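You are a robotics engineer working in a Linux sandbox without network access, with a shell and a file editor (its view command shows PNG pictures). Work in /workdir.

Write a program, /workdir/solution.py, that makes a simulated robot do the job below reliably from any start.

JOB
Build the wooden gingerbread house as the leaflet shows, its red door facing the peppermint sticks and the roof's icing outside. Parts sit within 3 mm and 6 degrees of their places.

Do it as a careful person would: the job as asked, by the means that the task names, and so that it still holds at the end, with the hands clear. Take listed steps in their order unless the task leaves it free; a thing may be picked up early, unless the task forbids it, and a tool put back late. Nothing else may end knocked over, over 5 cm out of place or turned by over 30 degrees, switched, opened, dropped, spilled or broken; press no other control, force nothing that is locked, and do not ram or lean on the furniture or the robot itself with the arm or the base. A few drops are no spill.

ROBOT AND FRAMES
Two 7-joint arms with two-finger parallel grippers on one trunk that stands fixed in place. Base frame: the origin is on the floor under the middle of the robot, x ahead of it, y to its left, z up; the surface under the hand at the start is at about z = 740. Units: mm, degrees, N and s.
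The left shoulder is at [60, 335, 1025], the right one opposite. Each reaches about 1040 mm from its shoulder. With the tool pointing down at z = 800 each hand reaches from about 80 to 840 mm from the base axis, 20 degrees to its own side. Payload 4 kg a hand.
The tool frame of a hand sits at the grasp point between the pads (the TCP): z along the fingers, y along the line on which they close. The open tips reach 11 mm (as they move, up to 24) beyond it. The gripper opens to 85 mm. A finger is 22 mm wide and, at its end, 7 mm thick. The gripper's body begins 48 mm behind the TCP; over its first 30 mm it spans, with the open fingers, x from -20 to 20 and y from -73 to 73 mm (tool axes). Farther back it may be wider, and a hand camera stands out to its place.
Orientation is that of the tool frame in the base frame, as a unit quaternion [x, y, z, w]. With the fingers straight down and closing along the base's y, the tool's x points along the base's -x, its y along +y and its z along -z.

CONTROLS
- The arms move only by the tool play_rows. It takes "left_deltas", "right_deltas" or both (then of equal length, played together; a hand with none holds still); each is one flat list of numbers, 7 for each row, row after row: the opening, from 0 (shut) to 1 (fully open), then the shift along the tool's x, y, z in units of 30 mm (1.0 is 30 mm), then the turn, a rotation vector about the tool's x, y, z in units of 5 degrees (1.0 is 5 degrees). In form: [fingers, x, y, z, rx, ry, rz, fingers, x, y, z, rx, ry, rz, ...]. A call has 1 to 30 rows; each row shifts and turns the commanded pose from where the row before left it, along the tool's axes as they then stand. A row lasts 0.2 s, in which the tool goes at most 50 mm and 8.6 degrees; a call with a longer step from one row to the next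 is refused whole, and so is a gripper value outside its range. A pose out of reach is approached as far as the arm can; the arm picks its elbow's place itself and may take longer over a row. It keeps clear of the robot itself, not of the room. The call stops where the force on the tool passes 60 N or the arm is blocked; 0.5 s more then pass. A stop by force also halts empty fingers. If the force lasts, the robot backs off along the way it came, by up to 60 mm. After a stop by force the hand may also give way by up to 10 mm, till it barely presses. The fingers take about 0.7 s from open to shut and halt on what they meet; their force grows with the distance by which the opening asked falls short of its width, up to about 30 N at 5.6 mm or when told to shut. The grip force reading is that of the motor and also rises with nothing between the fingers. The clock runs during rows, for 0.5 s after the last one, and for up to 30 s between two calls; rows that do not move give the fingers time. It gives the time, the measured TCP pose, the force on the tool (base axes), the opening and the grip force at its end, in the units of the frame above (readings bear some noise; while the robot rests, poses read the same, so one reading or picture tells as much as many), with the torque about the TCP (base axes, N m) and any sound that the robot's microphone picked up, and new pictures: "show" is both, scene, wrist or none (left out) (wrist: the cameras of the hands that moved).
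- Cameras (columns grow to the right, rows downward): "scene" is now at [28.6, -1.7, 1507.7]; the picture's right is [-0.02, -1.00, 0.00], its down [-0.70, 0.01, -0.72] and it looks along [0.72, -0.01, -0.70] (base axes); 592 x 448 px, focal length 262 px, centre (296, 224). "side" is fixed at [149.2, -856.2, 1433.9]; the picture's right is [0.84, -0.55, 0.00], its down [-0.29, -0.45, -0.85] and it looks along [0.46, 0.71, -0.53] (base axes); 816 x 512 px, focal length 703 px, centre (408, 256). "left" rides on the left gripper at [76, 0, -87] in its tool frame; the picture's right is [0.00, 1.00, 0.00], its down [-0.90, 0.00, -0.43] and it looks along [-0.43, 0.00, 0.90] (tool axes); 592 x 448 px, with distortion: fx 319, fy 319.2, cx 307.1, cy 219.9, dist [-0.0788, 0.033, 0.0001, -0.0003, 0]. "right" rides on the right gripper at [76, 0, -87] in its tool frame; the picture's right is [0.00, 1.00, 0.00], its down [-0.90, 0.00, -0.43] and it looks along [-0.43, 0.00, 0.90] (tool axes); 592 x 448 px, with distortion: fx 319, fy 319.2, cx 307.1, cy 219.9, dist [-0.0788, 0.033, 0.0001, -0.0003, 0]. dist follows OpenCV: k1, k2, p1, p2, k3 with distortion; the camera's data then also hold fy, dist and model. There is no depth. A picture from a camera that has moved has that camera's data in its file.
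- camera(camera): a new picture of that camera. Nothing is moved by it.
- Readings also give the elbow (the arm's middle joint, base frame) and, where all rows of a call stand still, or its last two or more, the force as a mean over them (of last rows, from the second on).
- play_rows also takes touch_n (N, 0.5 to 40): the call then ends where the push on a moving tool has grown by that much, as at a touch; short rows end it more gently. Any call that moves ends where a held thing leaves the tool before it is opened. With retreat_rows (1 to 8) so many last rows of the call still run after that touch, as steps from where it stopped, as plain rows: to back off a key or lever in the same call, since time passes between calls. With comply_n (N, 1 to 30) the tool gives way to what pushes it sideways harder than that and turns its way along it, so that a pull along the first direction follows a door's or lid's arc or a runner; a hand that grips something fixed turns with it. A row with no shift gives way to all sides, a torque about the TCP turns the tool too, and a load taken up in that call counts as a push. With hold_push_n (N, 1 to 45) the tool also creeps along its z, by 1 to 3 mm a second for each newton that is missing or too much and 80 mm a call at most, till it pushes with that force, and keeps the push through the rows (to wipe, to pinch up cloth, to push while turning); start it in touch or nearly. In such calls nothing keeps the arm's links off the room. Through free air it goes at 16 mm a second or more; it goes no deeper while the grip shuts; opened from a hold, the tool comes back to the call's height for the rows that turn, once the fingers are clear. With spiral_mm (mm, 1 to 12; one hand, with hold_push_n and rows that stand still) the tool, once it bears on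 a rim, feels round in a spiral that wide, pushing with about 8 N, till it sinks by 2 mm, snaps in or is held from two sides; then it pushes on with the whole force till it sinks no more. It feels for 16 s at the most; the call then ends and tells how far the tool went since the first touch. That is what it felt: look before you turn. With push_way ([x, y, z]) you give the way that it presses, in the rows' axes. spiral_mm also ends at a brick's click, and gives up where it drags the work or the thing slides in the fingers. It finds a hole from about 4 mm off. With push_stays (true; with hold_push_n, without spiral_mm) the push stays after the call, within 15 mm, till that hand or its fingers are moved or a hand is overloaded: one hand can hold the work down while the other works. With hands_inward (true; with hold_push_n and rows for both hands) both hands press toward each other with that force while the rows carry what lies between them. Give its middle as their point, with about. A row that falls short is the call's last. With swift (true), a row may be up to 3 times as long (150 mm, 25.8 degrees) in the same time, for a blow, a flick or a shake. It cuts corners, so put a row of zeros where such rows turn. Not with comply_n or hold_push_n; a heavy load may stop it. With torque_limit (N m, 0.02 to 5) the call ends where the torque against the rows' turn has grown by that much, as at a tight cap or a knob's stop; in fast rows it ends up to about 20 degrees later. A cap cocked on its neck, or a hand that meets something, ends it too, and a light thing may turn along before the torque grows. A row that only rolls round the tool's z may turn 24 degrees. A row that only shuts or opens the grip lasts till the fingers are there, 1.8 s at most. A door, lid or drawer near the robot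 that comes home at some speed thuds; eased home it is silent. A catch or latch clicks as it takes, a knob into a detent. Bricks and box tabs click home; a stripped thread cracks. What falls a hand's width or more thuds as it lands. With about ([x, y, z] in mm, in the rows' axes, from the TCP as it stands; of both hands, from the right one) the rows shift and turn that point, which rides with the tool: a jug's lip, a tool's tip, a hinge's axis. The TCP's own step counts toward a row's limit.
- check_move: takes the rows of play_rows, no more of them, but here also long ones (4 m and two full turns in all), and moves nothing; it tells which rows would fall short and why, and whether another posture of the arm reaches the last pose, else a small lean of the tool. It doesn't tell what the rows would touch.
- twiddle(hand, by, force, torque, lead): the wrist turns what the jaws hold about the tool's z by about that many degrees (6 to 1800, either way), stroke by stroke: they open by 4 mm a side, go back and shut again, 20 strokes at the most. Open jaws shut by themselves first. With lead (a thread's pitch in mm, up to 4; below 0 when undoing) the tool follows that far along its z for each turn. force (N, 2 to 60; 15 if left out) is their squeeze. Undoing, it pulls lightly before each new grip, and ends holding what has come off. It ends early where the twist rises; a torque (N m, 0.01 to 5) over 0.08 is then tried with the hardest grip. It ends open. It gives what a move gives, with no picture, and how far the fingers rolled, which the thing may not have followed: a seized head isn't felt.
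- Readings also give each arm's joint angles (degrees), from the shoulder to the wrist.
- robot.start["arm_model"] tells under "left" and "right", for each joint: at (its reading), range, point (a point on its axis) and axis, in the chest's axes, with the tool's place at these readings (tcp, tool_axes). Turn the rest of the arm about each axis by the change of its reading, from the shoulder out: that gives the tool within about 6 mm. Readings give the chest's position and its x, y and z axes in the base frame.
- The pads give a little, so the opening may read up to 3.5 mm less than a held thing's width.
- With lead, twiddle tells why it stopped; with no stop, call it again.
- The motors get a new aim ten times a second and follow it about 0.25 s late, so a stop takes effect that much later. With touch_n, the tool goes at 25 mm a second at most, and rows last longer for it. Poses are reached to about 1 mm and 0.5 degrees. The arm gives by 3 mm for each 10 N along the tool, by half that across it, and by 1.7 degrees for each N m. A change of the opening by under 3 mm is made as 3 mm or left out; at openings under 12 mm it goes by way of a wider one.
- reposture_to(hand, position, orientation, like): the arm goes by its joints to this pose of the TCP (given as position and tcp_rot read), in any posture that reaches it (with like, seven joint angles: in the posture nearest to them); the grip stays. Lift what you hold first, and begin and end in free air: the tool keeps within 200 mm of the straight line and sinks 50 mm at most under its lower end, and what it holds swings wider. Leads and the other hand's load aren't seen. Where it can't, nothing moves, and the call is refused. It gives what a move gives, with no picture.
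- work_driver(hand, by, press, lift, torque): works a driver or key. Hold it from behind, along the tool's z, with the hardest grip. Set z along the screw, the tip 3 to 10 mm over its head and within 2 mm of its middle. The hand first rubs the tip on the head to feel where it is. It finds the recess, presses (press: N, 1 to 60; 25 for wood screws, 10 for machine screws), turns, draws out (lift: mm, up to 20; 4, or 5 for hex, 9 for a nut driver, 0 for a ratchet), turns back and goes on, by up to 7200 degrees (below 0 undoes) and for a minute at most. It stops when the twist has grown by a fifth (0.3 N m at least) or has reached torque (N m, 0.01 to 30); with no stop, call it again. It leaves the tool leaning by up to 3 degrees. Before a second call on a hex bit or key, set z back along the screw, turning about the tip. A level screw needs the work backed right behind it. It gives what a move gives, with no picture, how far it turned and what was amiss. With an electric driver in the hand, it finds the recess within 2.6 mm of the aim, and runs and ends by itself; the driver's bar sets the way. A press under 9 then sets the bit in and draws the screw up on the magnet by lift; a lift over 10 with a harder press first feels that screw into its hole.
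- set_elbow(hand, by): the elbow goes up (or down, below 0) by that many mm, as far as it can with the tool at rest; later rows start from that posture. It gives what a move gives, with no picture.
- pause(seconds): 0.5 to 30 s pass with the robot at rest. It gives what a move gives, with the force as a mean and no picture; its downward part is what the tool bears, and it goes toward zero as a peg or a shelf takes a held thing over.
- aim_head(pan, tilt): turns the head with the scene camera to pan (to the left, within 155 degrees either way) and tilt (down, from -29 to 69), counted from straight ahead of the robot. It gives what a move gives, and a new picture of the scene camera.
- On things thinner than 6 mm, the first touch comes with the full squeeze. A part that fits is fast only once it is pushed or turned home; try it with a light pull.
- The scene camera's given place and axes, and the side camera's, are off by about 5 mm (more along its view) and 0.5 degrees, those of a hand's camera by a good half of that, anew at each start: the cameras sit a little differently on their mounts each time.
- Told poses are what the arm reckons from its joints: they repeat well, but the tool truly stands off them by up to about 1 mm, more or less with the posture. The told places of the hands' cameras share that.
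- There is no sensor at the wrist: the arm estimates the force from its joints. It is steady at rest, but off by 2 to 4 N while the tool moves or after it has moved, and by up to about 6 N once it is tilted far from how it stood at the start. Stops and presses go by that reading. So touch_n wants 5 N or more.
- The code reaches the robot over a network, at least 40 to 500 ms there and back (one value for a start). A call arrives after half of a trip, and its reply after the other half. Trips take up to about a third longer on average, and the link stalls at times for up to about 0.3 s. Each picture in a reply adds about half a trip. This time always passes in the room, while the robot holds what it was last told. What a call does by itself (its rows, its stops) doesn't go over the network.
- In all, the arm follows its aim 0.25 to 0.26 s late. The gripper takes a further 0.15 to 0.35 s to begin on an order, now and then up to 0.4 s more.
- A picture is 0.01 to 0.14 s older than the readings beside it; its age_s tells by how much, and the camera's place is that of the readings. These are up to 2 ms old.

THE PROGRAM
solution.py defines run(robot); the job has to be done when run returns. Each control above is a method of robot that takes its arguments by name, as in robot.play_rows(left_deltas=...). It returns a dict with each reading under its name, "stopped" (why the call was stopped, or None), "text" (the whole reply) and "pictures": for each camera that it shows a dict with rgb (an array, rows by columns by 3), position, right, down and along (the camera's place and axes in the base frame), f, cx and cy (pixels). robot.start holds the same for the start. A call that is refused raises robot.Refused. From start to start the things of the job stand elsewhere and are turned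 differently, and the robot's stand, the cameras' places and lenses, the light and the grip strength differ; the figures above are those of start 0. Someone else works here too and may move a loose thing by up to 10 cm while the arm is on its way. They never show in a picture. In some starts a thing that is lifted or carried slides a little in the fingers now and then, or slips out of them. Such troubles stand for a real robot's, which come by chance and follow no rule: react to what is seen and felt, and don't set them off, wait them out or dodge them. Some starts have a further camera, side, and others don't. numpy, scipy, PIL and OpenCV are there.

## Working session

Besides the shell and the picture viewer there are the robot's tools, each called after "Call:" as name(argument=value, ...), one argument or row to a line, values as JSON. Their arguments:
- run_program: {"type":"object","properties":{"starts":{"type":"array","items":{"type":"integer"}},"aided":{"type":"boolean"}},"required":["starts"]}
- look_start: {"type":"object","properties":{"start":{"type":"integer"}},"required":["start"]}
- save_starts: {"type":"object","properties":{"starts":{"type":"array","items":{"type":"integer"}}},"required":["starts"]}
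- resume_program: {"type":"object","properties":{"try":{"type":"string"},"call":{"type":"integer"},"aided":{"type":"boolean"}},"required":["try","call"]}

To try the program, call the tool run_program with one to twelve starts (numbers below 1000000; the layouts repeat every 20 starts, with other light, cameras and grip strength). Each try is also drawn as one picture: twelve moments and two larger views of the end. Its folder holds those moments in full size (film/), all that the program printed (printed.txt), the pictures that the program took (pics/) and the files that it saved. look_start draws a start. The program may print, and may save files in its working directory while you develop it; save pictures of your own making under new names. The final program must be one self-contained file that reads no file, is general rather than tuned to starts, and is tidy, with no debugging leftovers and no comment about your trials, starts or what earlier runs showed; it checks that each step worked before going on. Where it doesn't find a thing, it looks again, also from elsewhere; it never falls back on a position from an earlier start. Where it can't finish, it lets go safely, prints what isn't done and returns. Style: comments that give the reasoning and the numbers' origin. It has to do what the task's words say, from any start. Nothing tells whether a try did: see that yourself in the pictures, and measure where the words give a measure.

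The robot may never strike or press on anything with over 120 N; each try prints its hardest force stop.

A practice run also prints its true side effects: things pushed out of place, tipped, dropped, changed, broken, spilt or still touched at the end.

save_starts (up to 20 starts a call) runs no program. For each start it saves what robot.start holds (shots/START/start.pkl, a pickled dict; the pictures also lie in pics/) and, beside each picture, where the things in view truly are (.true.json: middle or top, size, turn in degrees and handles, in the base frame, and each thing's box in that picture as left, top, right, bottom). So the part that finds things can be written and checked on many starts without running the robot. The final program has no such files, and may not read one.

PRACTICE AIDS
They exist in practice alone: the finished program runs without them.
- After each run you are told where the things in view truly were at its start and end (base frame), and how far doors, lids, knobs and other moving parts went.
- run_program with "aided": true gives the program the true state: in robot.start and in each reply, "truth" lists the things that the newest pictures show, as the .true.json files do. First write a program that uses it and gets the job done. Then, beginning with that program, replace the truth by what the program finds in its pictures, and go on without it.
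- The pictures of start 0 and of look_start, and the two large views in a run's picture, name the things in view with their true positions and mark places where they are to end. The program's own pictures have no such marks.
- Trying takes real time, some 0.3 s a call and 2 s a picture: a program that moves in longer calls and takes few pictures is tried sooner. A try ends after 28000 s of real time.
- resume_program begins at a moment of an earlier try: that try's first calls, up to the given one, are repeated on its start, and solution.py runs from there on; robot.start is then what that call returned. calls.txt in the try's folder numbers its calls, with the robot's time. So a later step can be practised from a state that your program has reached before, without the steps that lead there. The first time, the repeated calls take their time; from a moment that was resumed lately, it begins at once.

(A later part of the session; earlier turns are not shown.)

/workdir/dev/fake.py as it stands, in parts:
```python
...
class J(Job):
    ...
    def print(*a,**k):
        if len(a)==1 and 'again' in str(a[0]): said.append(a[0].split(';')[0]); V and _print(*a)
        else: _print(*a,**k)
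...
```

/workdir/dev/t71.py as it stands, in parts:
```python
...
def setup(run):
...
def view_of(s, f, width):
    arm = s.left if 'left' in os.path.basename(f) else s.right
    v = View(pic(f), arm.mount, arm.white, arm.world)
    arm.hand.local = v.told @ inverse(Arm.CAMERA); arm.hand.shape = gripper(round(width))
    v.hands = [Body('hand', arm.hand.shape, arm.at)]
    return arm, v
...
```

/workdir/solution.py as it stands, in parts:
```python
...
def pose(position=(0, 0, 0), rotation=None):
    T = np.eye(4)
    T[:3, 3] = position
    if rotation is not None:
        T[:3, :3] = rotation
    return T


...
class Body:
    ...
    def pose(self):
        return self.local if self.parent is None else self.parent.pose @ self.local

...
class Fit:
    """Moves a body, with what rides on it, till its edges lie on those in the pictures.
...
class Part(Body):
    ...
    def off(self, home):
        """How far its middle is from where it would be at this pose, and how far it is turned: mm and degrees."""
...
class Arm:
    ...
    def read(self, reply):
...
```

Call:
run_program(
  starts=[270,271,272,273,274,275,276,277,278,279],
)

```text
start 270: the program ran to its end; ended at 724 s after 423 calls; force stops 0; side effects: none; picture: runs/076_start270/film.png
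truly, at the start (base frame, mm): door gable middle [462.0, 250.0, 825.0], turned -90.0 degrees; window gable middle [514.0, 250.0, 825.0], turned -90.0 degrees; side wall panel middle [414.0, 250.0, 799.0], turned -90.0 degrees; side wall panel middle [364.0, 250.0, 799.0], turned -90.0 degrees; roof panel middle [517.0, -250.0, 801.0], turned -90.0 degrees; roof panel middle [467.0, -250.0, 801.0], turned -90.0 degrees; chimney middle [404.0, -250.0, 792.0], turned -90.0 degrees; fir tree middle [309.0, 290.0, 802.0], turned -90.0 degrees; fir tree middle [309.0, 210.0, 802.0], turned -90.0 degrees; peppermint stick middle [364.0, -195.0, 790.0], turned -90.0 degrees; peppermint stick middle [364.0, -305.0, 790.0], turned -90.0 degrees; red gumdrop middle [309.0, -305.0, 777.0], turned -90.0 degrees; yellow gumdrop middle [309.0, -195.0, 777.0], turned -90.0 degrees; green gumdrop middle [309.0, -250.0, 777.0], turned -90.0 degrees; slotted block middle [409.0, 250.0, 763.0], turned -90.0 degrees; slotted block middle [409.0, -250.0, 763.0], turned -90.0 degrees
truly, at the end (base frame, mm): door gable middle [382.0, 0.0, 827.0], turned -90.0 degrees; window gable middle [474.0, 0.0, 827.0], turned -90.0 degrees; side wall panel middle [429.0, -50.0, 801.0], turned -180.0 degrees; side wall panel middle [429.0, 51.0, 801.0], turned -180.0 degrees; roof panel middle [429.0, 33.0, 865.0], turned 180.0 degrees; roof panel middle [429.0, -33.0, 865.0], turned 0.0 degrees; chimney middle [429.0, 0.0, 902.0], turned -90.0 degrees; fir tree middle [377.0, -98.0, 804.0], turned -90.0 degrees; fir tree middle [377.0, 99.0, 804.0], turned -90.0 degrees; peppermint stick middle [352.0, 32.0, 792.0], turned 0.0 degrees; peppermint stick middle [352.0, -31.0, 792.0], turned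 0.0 degrees; red gumdrop middle [323.0, 80.0, 779.0], turned -30.0 degrees; yellow gumdrop middle [319.0, 0.0, 779.0], turned 0.0 degrees; green gumdrop middle [323.0, -80.0, 779.0], turned 15.0 degrees; slotted block middle [409.0, -250.0, 763.0], turned -90.0 degrees; slotted block middle [409.0, 250.0, 763.0], turned -90.0 degrees
The house is built.

start 271: the program ran to its end; ended at 595 s after 437 calls; force stops 0; side effects: none; picture: runs/076_start271/film.png
truly, at the start (base frame, mm): door gable middle [462.0, 300.0, 825.0], turned -90.0 degrees; window gable middle [514.0, 300.0, 825.0], turned -90.0 degrees; side wall panel middle [414.0, 300.0, 799.0], turned -90.0 degrees; side wall panel middle [364.0, 300.0, 799.0], turned -90.0 degrees; roof panel middle [517.0, -200.0, 801.0], turned -90.0 degrees; roof panel middle [467.0, -200.0, 801.0], turned -90.0 degrees; chimney middle [404.0, -200.0, 792.0], turned -90.0 degrees; fir tree middle [309.0, 340.0, 802.0], turned -90.0 degrees; fir tree middle [309.0, 260.0, 802.0], turned -90.0 degrees; peppermint stick middle [364.0, -145.0, 790.0], turned -90.0 degrees; peppermint stick middle [364.0, -255.0, 790.0], turned -90.0 degrees; red gumdrop middle [309.0, -255.0, 777.0], turned -90.0 degrees; yellow gumdrop middle [309.0, -145.0, 777.0], turned -90.0 degrees; green gumdrop middle [309.0, -200.0, 777.0], turned -90.0 degrees; slotted block middle [409.0, 300.0, 763.0], turned -90.0 degrees; slotted block middle [409.0, -200.0, 763.0], turned -90.0 degrees
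truly, at the end (base frame, mm): door gable middle [382.0, 50.0, 827.0], turned -90.0 degrees; window gable middle [474.0, 50.0, 827.0], turned -90.0 degrees; side wall panel middle [429.0, 0.0, 801.0], turned 180.0 degrees; side wall panel middle [429.0, 100.0, 801.0], turned 180.0 degrees; roof panel middle [429.0, 82.0, 865.0], turned -180.0 degrees; roof panel middle [428.0, 17.0, 865.0], turned 0.0 degrees; chimney middle [428.0, 50.0, 902.0], turned -90.0 degrees; fir tree middle [377.0, -48.0, 804.0], turned -90.0 degrees; fir tree middle [377.0, 148.0, 804.0], turned -90.0 degrees; peppermint stick middle [352.0, 82.0, 792.0], turned 0.0 degrees; peppermint stick middle [352.0, 18.0, 792.0], turned 0.0 degrees; red gumdrop middle [323.0, 129.0, 779.0], turned -34.0 degrees; yellow gumdrop middle [319.0, 50.0, 779.0], turned 0.0 degrees; green gumdrop middle [323.0, -31.0, 779.0], turned 15.0 degrees; slotted block middle [409.0, -200.0, 763.0], turned -90.0 degrees; slotted block middle [408.0, 300.0, 763.0], turned -90.0 degrees
The house is built.

start 272: the program ran to its end; ended at 637 s after 429 calls; force stops 0; side effects: none; picture: runs/076_start272/film.png
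truly, at the start (base frame, mm): door gable middle [462.0, 250.0, 825.0], turned -90.0 degrees; window gable middle [514.0, 250.0, 825.0], turned -90.0 degrees; side wall panel middle [414.0, 250.0, 799.0], turned -90.0 degrees; side wall panel middle [364.0, 250.0, 799.0], turned -90.0 degrees; roof panel middle [517.0, -250.0, 801.0], turned -90.0 degrees; roof panel middle [467.0, -250.0, 801.0], turned -90.0 degrees; chimney middle [404.0, -250.0, 792.0], turned -90.0 degrees; fir tree middle [309.0, 290.0, 802.0], turned -90.0 degrees; fir tree middle [309.0, 210.0, 802.0], turned -90.0 degrees; peppermint stick middle [364.0, -195.0, 790.0], turned -90.0 degrees; peppermint stick middle [364.0, -305.0, 790.0], turned -90.0 degrees; red gumdrop middle [309.0, -305.0, 777.0], turned -90.0 degrees; yellow gumdrop middle [309.0, -195.0, 777.0], turned -90.0 degrees; green gumdrop middle [309.0, -250.0, 777.0], turned -90.0 degrees; slotted block middle [409.0, -250.0, 763.0], turned -90.0 degrees; gingerbread house leaflet middle [737.0, -312.0, 873.0], turned -84.0 degrees
truly, at the end (base frame, mm): door gable middle [382.0, 0.0, 827.0], turned -90.0 degrees; window gable middle [474.0, 0.0, 827.0], turned -90.0 degrees; side wall panel middle [429.0, -49.0, 801.0], turned -180.0 degrees; side wall panel middle [429.0, 50.0, 801.0], turned 180.0 degrees; roof panel middle [429.0, 33.0, 865.0], turned 180.0 degrees; roof panel middle [429.0, -33.0, 865.0], turned 0.0 degrees; chimney middle [429.0, 0.0, 902.0], turned -90.0 degrees; fir tree middle [377.0, -98.0, 804.0], turned -90.0 degrees; fir tree middle [377.0, 98.0, 804.0], turned -90.0 degrees; peppermint stick middle [352.0, 32.0, 792.0], turned 0.0 degrees; peppermint stick middle [352.0, -32.0,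 792.0], turned 0.0 degrees; red gumdrop middle [323.0, 80.0, 779.0], turned -30.0 degrees; yellow gumdrop middle [319.0, 1.0, 779.0], turned 0.0 degrees; green gumdrop middle [323.0, -80.0, 779.0], turned 15.0 degrees; slotted block middle [409.0, -250.0, 763.0], turned -90.0 degrees; slotted block middle [409.0, 250.0, 763.0], turned -90.0 degrees
The house is built.

start 273: the program ran to its end; ended at 810 s after 475 calls; force stops 0; side effects: none; picture: runs/076_start273/film.png
truly, at the start (base frame, mm): door gable middle [462.0, 250.0, 825.0], turned -90.0 degrees; window gable middle [514.0, 250.0, 825.0], turned -90.0 degrees; side wall panel middle [414.0, 250.0, 799.0], turned -90.0 degrees; side wall panel middle [364.0, 250.0, 799.0], turned -90.0 degrees; roof panel middle [517.0, -250.0, 801.0], turned -90.0 degrees; roof panel middle [467.0, -250.0, 801.0], turned -90.0 degrees; chimney middle [404.0, -250.0, 792.0], turned -90.0 degrees; fir tree middle [309.0, 290.0, 802.0], turned -90.0 degrees; fir tree middle [309.0, 210.0, 802.0], turned -90.0 degrees; peppermint stick middle [364.0, -195.0, 790.0], turned -90.0 degrees; peppermint stick middle [364.0, -305.0, 790.0], turned -90.0 degrees; red gumdrop middle [309.0, -305.0, 777.0], turned -90.0 degrees; yellow gumdrop middle [309.0, -195.0, 777.0], turned -90.0 degrees; green gumdrop middle [309.0, -250.0, 777.0], turned -90.0 degrees; slotted block middle [409.0, 250.0, 763.0], turned -90.0 degrees; snow base middle [399.0, 0.0, 764.0], turned -90.0 degrees
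truly, at the end (base frame, mm): door gable middle [382.0, 0.0, 827.0], turned -90.0 degrees; window gable middle [474.0, 0.0, 827.0], turned -90.0 degrees; side wall panel middle [429.0, -50.0, 801.0], turned -180.0 degrees; side wall panel middle [429.0, 50.0, 801.0], turned -180.0 degrees; roof panel middle [430.0, 33.0, 865.0], turned -180.0 degrees; roof panel middle [430.0, -33.0, 865.0], turned 0.0 degrees; chimney middle [430.0, 0.0, 902.0], turned -90.0 degrees; fir tree middle [377.0, -98.0, 804.0], turned -90.0 degrees; fir tree middle [377.0, 98.0, 804.0], turned -90.0 degrees; peppermint stick middle [352.0, 33.0, 792.0], turned 0.0 degrees; peppermint stick middle [352.0, -32.0, 792.0], turned 0.0 degrees; red gumdrop middle [323.0, 80.0, 779.0], turned -30.0 degrees; yellow gumdrop middle [319.0, 1.0, 779.0], turned 0.0 degrees; green gumdrop middle [323.0, -80.0, 779.0], turned 14.0 degrees; slotted block middle [409.0, -250.0, 763.0], turned -90.0 degrees; slotted block middle [409.0, 250.0, 763.0], turned -90.0 degrees
The house is built.

start 274: the program ran to its end; ended at 1434 s after 753 calls; force stops 0; side effects: none; picture: runs/076_start274/film.png
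truly, at the start (base frame, mm): door gable middle [462.0, 300.0, 825.0], turned -90.0 degrees; window gable middle [514.0, 300.0, 825.0], turned -90.0 degrees; side wall panel middle [414.0, 300.0, 799.0], turned -90.0 degrees; side wall panel middle [364.0, 300.0, 799.0], turned -90.0 degrees; roof panel middle [517.0, -200.0, 801.0], turned -90.0 degrees; roof panel middle [467.0, -200.0, 801.0], turned -90.0 degrees; chimney middle [404.0, -200.0, 792.0], turned -90.0 degrees; fir tree middle [309.0, 340.0, 802.0], turned -90.0 degrees; fir tree middle [309.0, 260.0, 802.0], turned -90.0 degrees; peppermint stick middle [364.0, -145.0, 790.0], turned -90.0 degrees; peppermint stick middle [364.0, -255.0, 790.0], turned -90.0 degrees; red gumdrop middle [309.0, -255.0, 777.0], turned -90.0 degrees; yellow gumdrop middle [309.0, -145.0, 777.0], turned -90.0 degrees; green gumdrop middle [309.0, -200.0, 777.0], turned -90.0 degrees; slotted block middle [409.0, 300.0, 763.0], turned -90.0 degrees; slotted block middle [409.0, -200.0, 763.0], turned -90.0 degrees
truly, at the end (base frame, mm): door gable middle [382.0, 50.0, 827.0], turned -90.0 degrees; window gable middle [474.0, 50.0, 827.0], turned -90.0 degrees; side wall panel middle [429.0, 0.0, 801.0], turned 180.0 degrees; side wall panel middle [429.0, 100.0, 801.0], turned 180.0 degrees; roof panel middle [429.0, 83.0, 865.0], turned 180.0 degrees; roof panel middle [429.0, 17.0, 865.0], turned 0.0 degrees; chimney middle [429.0, 50.0, 902.0], turned -90.0 degrees; fir tree middle [377.0, -48.0, 804.0], turned -90.0 degrees; fir tree middle [377.0, 148.0, 804.0], turned -91.0 degrees; peppermint stick middle [352.0, 82.0, 792.0], turned -21.0 degrees; peppermint stick middle [352.0, 18.0, 792.0], turned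 -6.0 degrees; red gumdrop middle [323.0, 130.0, 779.0], turned -29.0 degrees; yellow gumdrop middle [319.0, 50.0, 779.0], turned 0.0 degrees; green gumdrop middle [323.0, -30.0, 779.0], turned -129.0 degrees; slotted block middle [409.0, -200.0, 763.0], turned -90.0 degrees; slotted block middle [408.0, 300.0, 763.0], turned -90.0 degrees
the left stick slipped out of the fingers; trying again
stopped in row 1 (right hand): the held thing left the tool; the commanded pose is now the measured one; trying again
the green gumdrop slipped out of the fingers; trying again
the green gumdrop had to be laid down another way round; trying again
the green gumdrop slipped out of the fingers; trying again
The house is built.

start 275: the program ran to its end; ended at 678 s after 424 calls; force stops 0; side effects: none; picture: runs/076_start275/film.png
truly, at the start (base frame, mm): door gable middle [562.0, 350.0, 825.0], turned -90.0 degrees; window gable middle [614.0, 350.0, 825.0], turned -90.0 degrees; side wall panel middle [514.0, 350.0, 799.0], turned -90.0 degrees; side wall panel middle [464.0, 350.0, 799.0], turned -90.0 degrees; roof panel middle [617.0, -150.0, 801.0], turned -90.0 degrees; roof panel middle [567.0, -150.0, 801.0], turned -90.0 degrees; chimney middle [504.0, -150.0, 792.0], turned -90.0 degrees; fir tree middle [409.0, 390.0, 802.0], turned -90.0 degrees; fir tree middle [409.0, 310.0, 802.0], turned -90.0 degrees; peppermint stick middle [464.0, -95.0, 790.0], turned -90.0 degrees; peppermint stick middle [464.0, -205.0, 790.0], turned -90.0 degrees; red gumdrop middle [409.0, -205.0, 777.0], turned -90.0 degrees; yellow gumdrop middle [409.0, -95.0, 777.0], turned -90.0 degrees; green gumdrop middle [409.0, -150.0, 777.0], turned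 -90.0 degrees; slotted block middle [509.0, 350.0, 763.0], turned -90.0 degrees; slotted block middle [509.0, -150.0, 763.0], turned -90.0 degrees
truly, at the end (base frame, mm): door gable middle [483.0, 101.0, 827.0], turned -90.0 degrees; window gable middle [574.0, 100.0, 827.0], turned -90.0 degrees; side wall panel middle [529.0, 50.0, 801.0], turned 180.0 degrees; side wall panel middle [529.0, 150.0, 801.0], turned -180.0 degrees; roof panel middle [530.0, 133.0, 865.0], turned 180.0 degrees; roof panel middle [530.0, 67.0, 865.0], turned 0.0 degrees; chimney middle [530.0, 100.0, 902.0], turned -90.0 degrees; fir tree middle [477.0, 2.0, 804.0], turned -90.0 degrees; fir tree middle [477.0, 198.0, 804.0], turned -90.0 degrees; peppermint stick middle [452.0, 132.0, 792.0], turned 0.0 degrees; peppermint stick middle [452.0, 69.0, 792.0], turned 0.0 degrees; red gumdrop middle [424.0, 180.0, 779.0], turned -30.0 degrees; yellow gumdrop middle [419.0, 101.0, 779.0], turned 0.0 degrees; green gumdrop middle [423.0, 21.0, 779.0], turned 16.0 degrees; slotted block middle [509.0, 350.0, 763.0], turned -90.0 degrees; slotted block middle [509.0, -150.0, 763.0], turned -90.0 degrees
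The house is built.

start 276: the program ran to its end; ended at 643 s after 432 calls; force stops 0; side effects: none; picture: runs/076_start276/film.png
truly, at the start (base frame, mm): door gable middle [512.0, 200.0, 825.0], turned -90.0 degrees; window gable middle [564.0, 200.0, 825.0], turned -90.0 degrees; side wall panel middle [464.0, 200.0, 799.0], turned -90.0 degrees; side wall panel middle [414.0, 200.0, 799.0], turned -90.0 degrees; roof panel middle [567.0, -300.0, 801.0], turned -90.0 degrees; roof panel middle [517.0, -300.0, 801.0], turned -90.0 degrees; chimney middle [454.0, -300.0, 792.0], turned -90.0 degrees; fir tree middle [359.0, 240.0, 802.0], turned -90.0 degrees; fir tree middle [359.0, 160.0, 802.0], turned -90.0 degrees; peppermint stick middle [414.0, -245.0, 790.0], turned -90.0 degrees; peppermint stick middle [414.0, -355.0, 790.0], turned -90.0 degrees; red gumdrop middle [359.0, -355.0, 777.0], turned -90.0 degrees; yellow gumdrop middle [359.0, -245.0, 777.0], turned -90.0 degrees; green gumdrop middle [359.0, -300.0, 777.0], turned -90.0 degrees; slotted block middle [459.0, -300.0, 763.0], turned -90.0 degrees; snow base middle [449.0, -50.0, 764.0], turned -90.0 degrees
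truly, at the end (base frame, mm): door gable middle [433.0, -50.0, 827.0], turned -90.0 degrees; window gable middle [524.0, -50.0, 827.0], turned -90.0 degrees; side wall panel middle [479.0, -100.0, 801.0], turned 180.0 degrees; side wall panel middle [479.0, 0.0, 801.0], turned 180.0 degrees; roof panel middle [480.0, -17.0, 865.0], turned -180.0 degrees; roof panel middle [479.0, -83.0, 865.0], turned 0.0 degrees; chimney middle [480.0, -50.0, 902.0], turned -90.0 degrees; fir tree middle [427.0, -148.0, 804.0], turned -90.0 degrees; fir tree middle [427.0, 48.0, 804.0], turned -90.0 degrees; peppermint stick middle [402.0, -17.0, 792.0], turned 0.0 degrees; peppermint stick middle [402.0, -82.0, 792.0], turned 0.0 degrees; red gumdrop middle [373.0, 30.0, 779.0], turned -30.0 degrees; yellow gumdrop middle [369.0, -50.0, 779.0], turned 0.0 degrees; green gumdrop middle [373.0, -129.0, 779.0], turned 15.0 degrees; slotted block middle [459.0, 200.0, 763.0], turned -90.0 degrees; slotted block middle [460.0, -300.0, 763.0], turned -90.0 degrees
The house is built.

start 277: the program ran to its end; ended at 3258 s after 2129 calls; force stops 0; side effects: none; picture: runs/076_start277/film.png
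truly, at the start (base frame, mm): door gable middle [462.0, 250.0, 825.0], turned -90.0 degrees; window gable middle [514.0, 250.0, 825.0], turned -90.0 degrees; side wall panel middle [414.0, 250.0, 799.0], turned -90.0 degrees; side wall panel middle [364.0, 250.0, 799.0], turned -90.0 degrees; roof panel middle [517.0, -250.0, 801.0], turned -90.0 degrees; roof panel middle [467.0, -250.0, 801.0], turned -90.0 degrees; chimney middle [404.0, -250.0, 792.0], turned -90.0 degrees; fir tree middle [309.0, 290.0, 802.0], turned -90.0 degrees; fir tree middle [309.0, 210.0, 802.0], turned -90.0 degrees; peppermint stick middle [364.0, -195.0, 790.0], turned -90.0 degrees; peppermint stick middle [364.0, -305.0, 790.0], turned -90.0 degrees; red gumdrop middle [309.0, -305.0, 777.0], turned -90.0 degrees; yellow gumdrop middle [309.0, -195.0, 777.0], turned -90.0 degrees; green gumdrop middle [309.0, -250.0, 777.0], turned -90.0 degrees; gingerbread house leaflet middle [701.0, -205.0, 873.0], turned -85.0 degrees; slotted block middle [409.0, -250.0, 763.0], turned -90.0 degrees
truly, at the end (base frame, mm): door gable middle [380.0, 0.0, 827.0], turned -90.0 degrees; window gable middle [476.0, 0.0, 827.0], turned -90.0 degrees; side wall panel middle [429.0, -50.0, 801.0], turned -180.0 degrees; side wall panel middle [429.0, 50.0, 801.0], turned -180.0 degrees; roof panel middle [430.0, 33.0, 865.0], turned -180.0 degrees; roof panel middle [429.0, -33.0, 865.0], turned 0.0 degrees; chimney middle [429.0, 0.0, 902.0], turned -90.0 degrees; fir tree middle [377.0, -98.0, 804.0], turned -90.0 degrees; fir tree middle [377.0, 98.0, 804.0], turned -90.0 degrees; peppermint stick middle [352.0, 32.0, 792.0], turned 0.0 degrees; peppermint stick middle [352.0, -32.0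, 792.0], turned 0.0 degrees; red gumdrop middle [323.0, 80.0, 779.0], turned -30.0 degrees; yellow gumdrop middle [319.0, 0.0, 779.0], turned 0.0 degrees; green gumdrop middle [323.0, -80.0, 779.0], turned 15.0 degrees; slotted block middle [410.0, 250.0, 763.0], turned -90.0 degrees; slotted block middle [409.0, -250.0, 763.0], turned -90.0 degrees
the fingers did not get hold of the right roof panel; trying again
the window gable still leans; trying again
the window gable still leans; trying again
the window gable still leans; trying again
the door gable still leans; trying again
the window gable still leans; trying again
the right roof panel does not sit in its place; trying again
the fingers did not get hold of the right roof panel; trying again
the window gable still leans; trying again
The house is built.

start 278: the program ran to its end; ended at 684 s after 418 calls; force stops 0; side effects: none; picture: runs/076_start278/film.png
truly, at the start (base frame, mm): door gable middle [512.0, 200.0, 825.0], turned -90.0 degrees; window gable middle [564.0, 200.0, 825.0], turned -90.0 degrees; side wall panel middle [464.0, 200.0, 799.0], turned -90.0 degrees; side wall panel middle [414.0, 200.0, 799.0], turned -90.0 degrees; roof panel middle [567.0, -300.0, 801.0], turned -90.0 degrees; roof panel middle [517.0, -300.0, 801.0], turned -90.0 degrees; chimney middle [454.0, -300.0, 792.0], turned -90.0 degrees; fir tree middle [359.0, 240.0, 802.0], turned -90.0 degrees; fir tree middle [359.0, 160.0, 802.0], turned -90.0 degrees; peppermint stick middle [414.0, -245.0, 790.0], turned -90.0 degrees; peppermint stick middle [414.0, -355.0, 790.0], turned -90.0 degrees; red gumdrop middle [359.0, -355.0, 777.0], turned -90.0 degrees; yellow gumdrop middle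 [359.0, -245.0, 777.0], turned -90.0 degrees; green gumdrop middle [359.0, -300.0, 777.0], turned -90.0 degrees; slotted block middle [459.0, -300.0, 763.0], turned -90.0 degrees; gingerbread house leaflet middle [776.0, -302.0, 873.0], turned -88.0 degrees
truly, at the end (base frame, mm): door gable middle [432.0, -50.0, 827.0], turned -90.0 degrees; window gable middle [524.0, -50.0, 827.0], turned -90.0 degrees; side wall panel middle [479.0, -100.0, 801.0], turned 180.0 degrees; side wall panel middle [479.0, 0.0, 801.0], turned 180.0 degrees; roof panel middle [479.0, -17.0, 865.0], turned -180.0 degrees; roof panel middle [479.0, -83.0, 865.0], turned 0.0 degrees; chimney middle [479.0, -50.0, 902.0], turned -90.0 degrees; fir tree middle [427.0, -148.0, 804.0], turned -90.0 degrees; fir tree middle [427.0, 48.0, 804.0], turned -90.0 degrees; peppermint stick middle [402.0, -18.0, 792.0], turned 0.0 degrees; peppermint stick middle [402.0, -82.0, 792.0], turned 1.0 degrees; red gumdrop middle [373.0, 30.0, 779.0], turned -30.0 degrees; yellow gumdrop middle [369.0, -50.0, 779.0], turned 0.0 degrees; green gumdrop middle [373.0, -130.0, 779.0], turned 15.0 degrees; slotted block middle [459.0, 200.0, 763.0], turned -90.0 degrees; slotted block middle [459.0, -300.0, 763.0], turned -90.0 degrees
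The house is built.

start 279: the program ran to its end; ended at 665 s after 446 calls; force stops 0; side effects: none; picture: runs/076_start279/film.png
truly, at the start (base frame, mm): door gable middle [462.0, 150.0, 825.0], turned -90.0 degrees; window gable middle [514.0, 150.0, 825.0], turned -90.0 degrees; side wall panel middle [414.0, 150.0, 799.0], turned -90.0 degrees; side wall panel middle [364.0, 150.0, 799.0], turned -90.0 degrees; roof panel middle [517.0, -350.0, 801.0], turned -90.0 degrees; roof panel middle [467.0, -350.0, 801.0], turned -90.0 degrees; chimney middle [404.0, -350.0, 792.0], turned -90.0 degrees; fir tree middle [309.0, 190.0, 802.0], turned -90.0 degrees; fir tree middle [309.0, 110.0, 802.0], turned -90.0 degrees; peppermint stick middle [364.0, -295.0, 790.0], turned -90.0 degrees; peppermint stick middle [364.0, -405.0, 790.0], turned -90.0 degrees; red gumdrop middle [309.0, -405.0, 777.0], turned -90.0 degrees; yellow gumdrop middle [309.0, -295.0, 777.0], turned -90.0 degrees; green gumdrop middle [309.0, -350.0, 777.0], turned -90.0 degrees; slotted block middle [409.0, 150.0, 763.0], turned -90.0 degrees; snow base middle [399.0, -100.0, 764.0], turned -90.0 degrees
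truly, at the end (base frame, mm): door gable middle [382.0, -99.0, 827.0], turned -90.0 degrees; window gable middle [474.0, -100.0, 827.0], turned -90.0 degrees; side wall panel middle [429.0, -150.0, 801.0], turned -180.0 degrees; side wall panel middle [429.0, -50.0, 801.0], turned 180.0 degrees; roof panel middle [429.0, -67.0, 865.0], turned 180.0 degrees; roof panel middle [428.0, -133.0, 865.0], turned 0.0 degrees; chimney middle [429.0, -100.0, 902.0], turned -90.0 degrees; fir tree middle [377.0, -198.0, 804.0], turned -90.0 degrees; fir tree middle [377.0, -2.0, 804.0], turned -91.0 degrees; peppermint stick middle [352.0, -68.0, 792.0], turned 0.0 degrees; peppermint stick middle [352.0, -132.0, 792.0], turned 17.0 degrees; red gumdrop middle [323.0, -20.0, 779.0], turned -30.0 degrees; yellow gumdrop middle [319.0, -99.0, 779.0], turned 0.0 degrees; green gumdrop middle [323.0, -179.0, 779.0], turned 16.0 degrees; slotted block middle [409.0, -350.0, 763.0], turned -90.0 degrees; slotted block middle [408.0, 150.0, 763.0], turned -90.0 degrees
The house is built.
```

```bash
cd /workdir && cmp solution.py keep/solution_074.py && echo same && sed -n 1,32p solution.py && grep -nE "open\(|pickle|truth|/workdir|imread|imwrite|dev only|trial|earlier run|start [0-9]" solution.py; python -m pyflakes solution.py 2>&1 | head; grep -n "print(" solution.py
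```

```text
same
"""Builds the wooden gingerbread house.

The program knows the kit's shapes and the leaflet's steps, and keeps a model of where everything
is. The head's camera finds the snow base roughly; both hands' cameras are calibrated on it, and
from then on the model is corrected, before each grasp and each insertion, by fitting its edges to
the hands' pictures. Each part is drawn out of its block, lowered into its place till it touches,
and looked at afterwards. A part that has slipped or been moved is searched for, picked up as it
lies and, if need be, passed between the hands till it is held the right way.
"""
import contextlib
import functools
import itertools
import typing

import cv2
import numpy as np
from scipy.optimize import least_squares
from scipy.spatial import ConvexHull
from scipy.spatial.transform import Rotation


# ---------------------------------------------------------------- poses
# A pose is a 4 x 4 matrix; lengths are in mm and angles in degrees.

def vec(*values):
    return np.array(values, float)


def unit(v):
    return v / np.maximum(np.linalg.norm(v, axis=-1, keepdims=True), 1e-9)


python3.13: No module named pyflakes
2096:                print('%s; looking again' % trouble)
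2116:                print('%s; trying again' % trouble)
2155:        print('The house is built.')
2158:        print('Not finished: %s. Not done: %s.' % (error, missing or 'the last inspection'))
```

View /workdir/runs/076_start277/film.png

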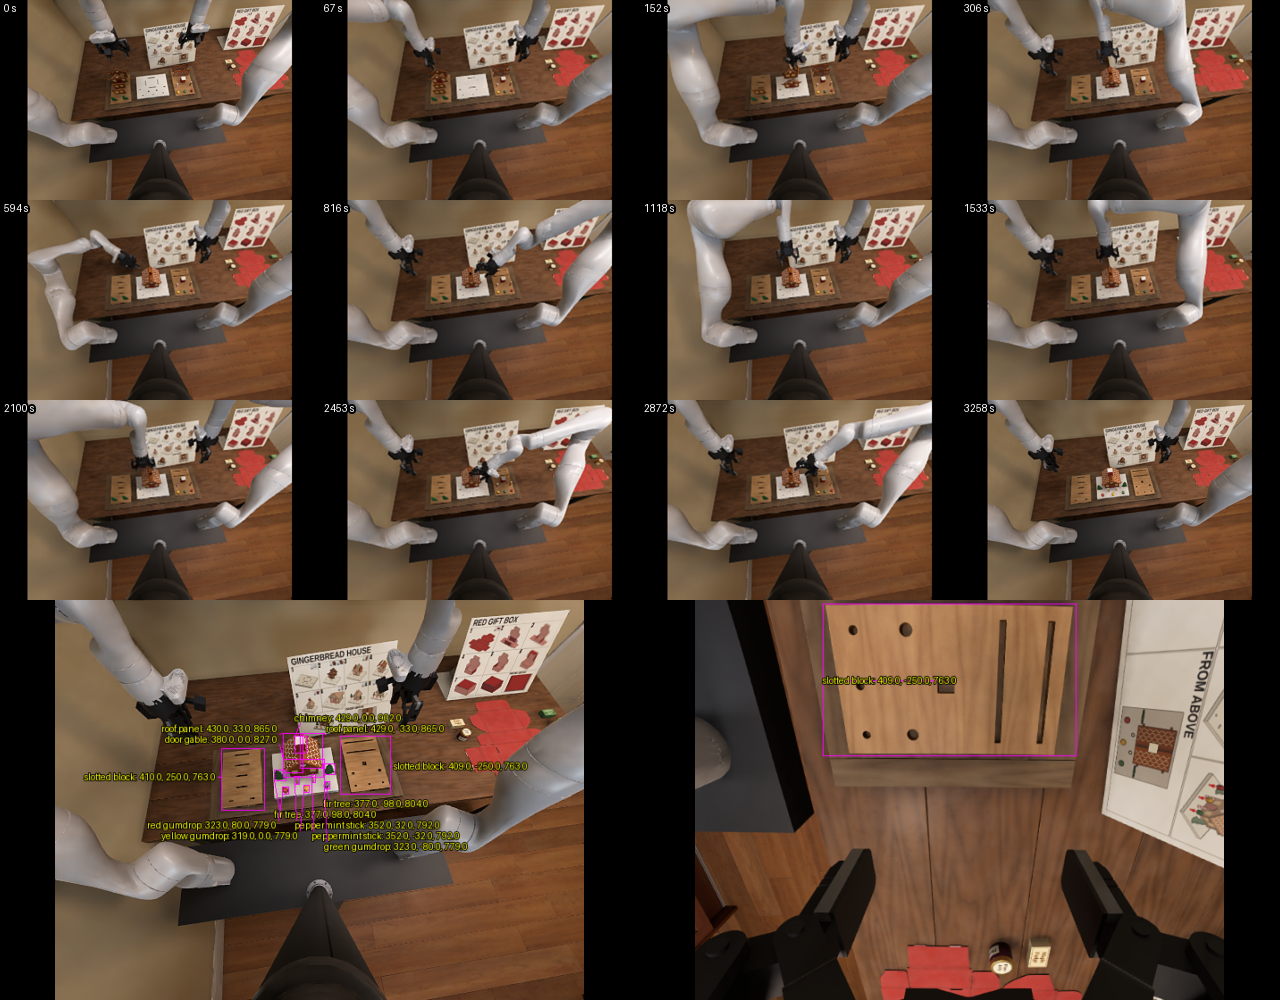

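```bash
cd /workdir && cat > dev/t73.py <<'EOF'
exec(open('/workdir/dev/t71.py').read().split("if __name__")[0])
for run in ('076_start277', '076_start272'):
    s, files = setup(run)
    for p in s.kit.parts: p.parent, p.local, p.state = s.kit.base, p.place, 'placed'
    views = [view_of(s, f, 85)[1] for f in files[-6:]]
    Fit(s.kit.base, views, s.kit.bodies, (2, 2, 2, .01, .01, 1))
    print(run, 'base', s.kit.base.pose[:3, 3])
    for p in s.kit.parts[:2]:
        home = p.pose
        f = Fit(p, views, s.kit.bodies, (3, 3, 3, 4, 4, 4), home @ pose(p.shape.middle), reaches=(10, 6, 3))
        print('  ', p.name, 'match %.2f n %d' % (f.match, f.count), 'off mm, deg', np.round(p.off(home), 2), 'middle', p.middle)
EOF
timeout 100 python dev/t73.py; cmp solution.py keep/solution_074.py && echo unchanged
```

```text
076_start277 base [399.34   0.62 774.32]
   window gable match 0.92 n 480 off mm, deg [1.83 1.56] middle [475.84  -0.02 826.51]
   door gable match 0.61 n 896 off mm, deg [2.36 2.81] middle [380.49   0.83 827.53]
076_start272 base [399.41  -0.38 775.44]
   window gable match 0.87 n 396 off mm, deg [1.44 0.62] middle [474.23  -0.13 827.29]
   door gable match 0.46 n 1015 off mm, deg [1.75 1.13] middle [382.75  -0.22 826.7 ]
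unchanged
```

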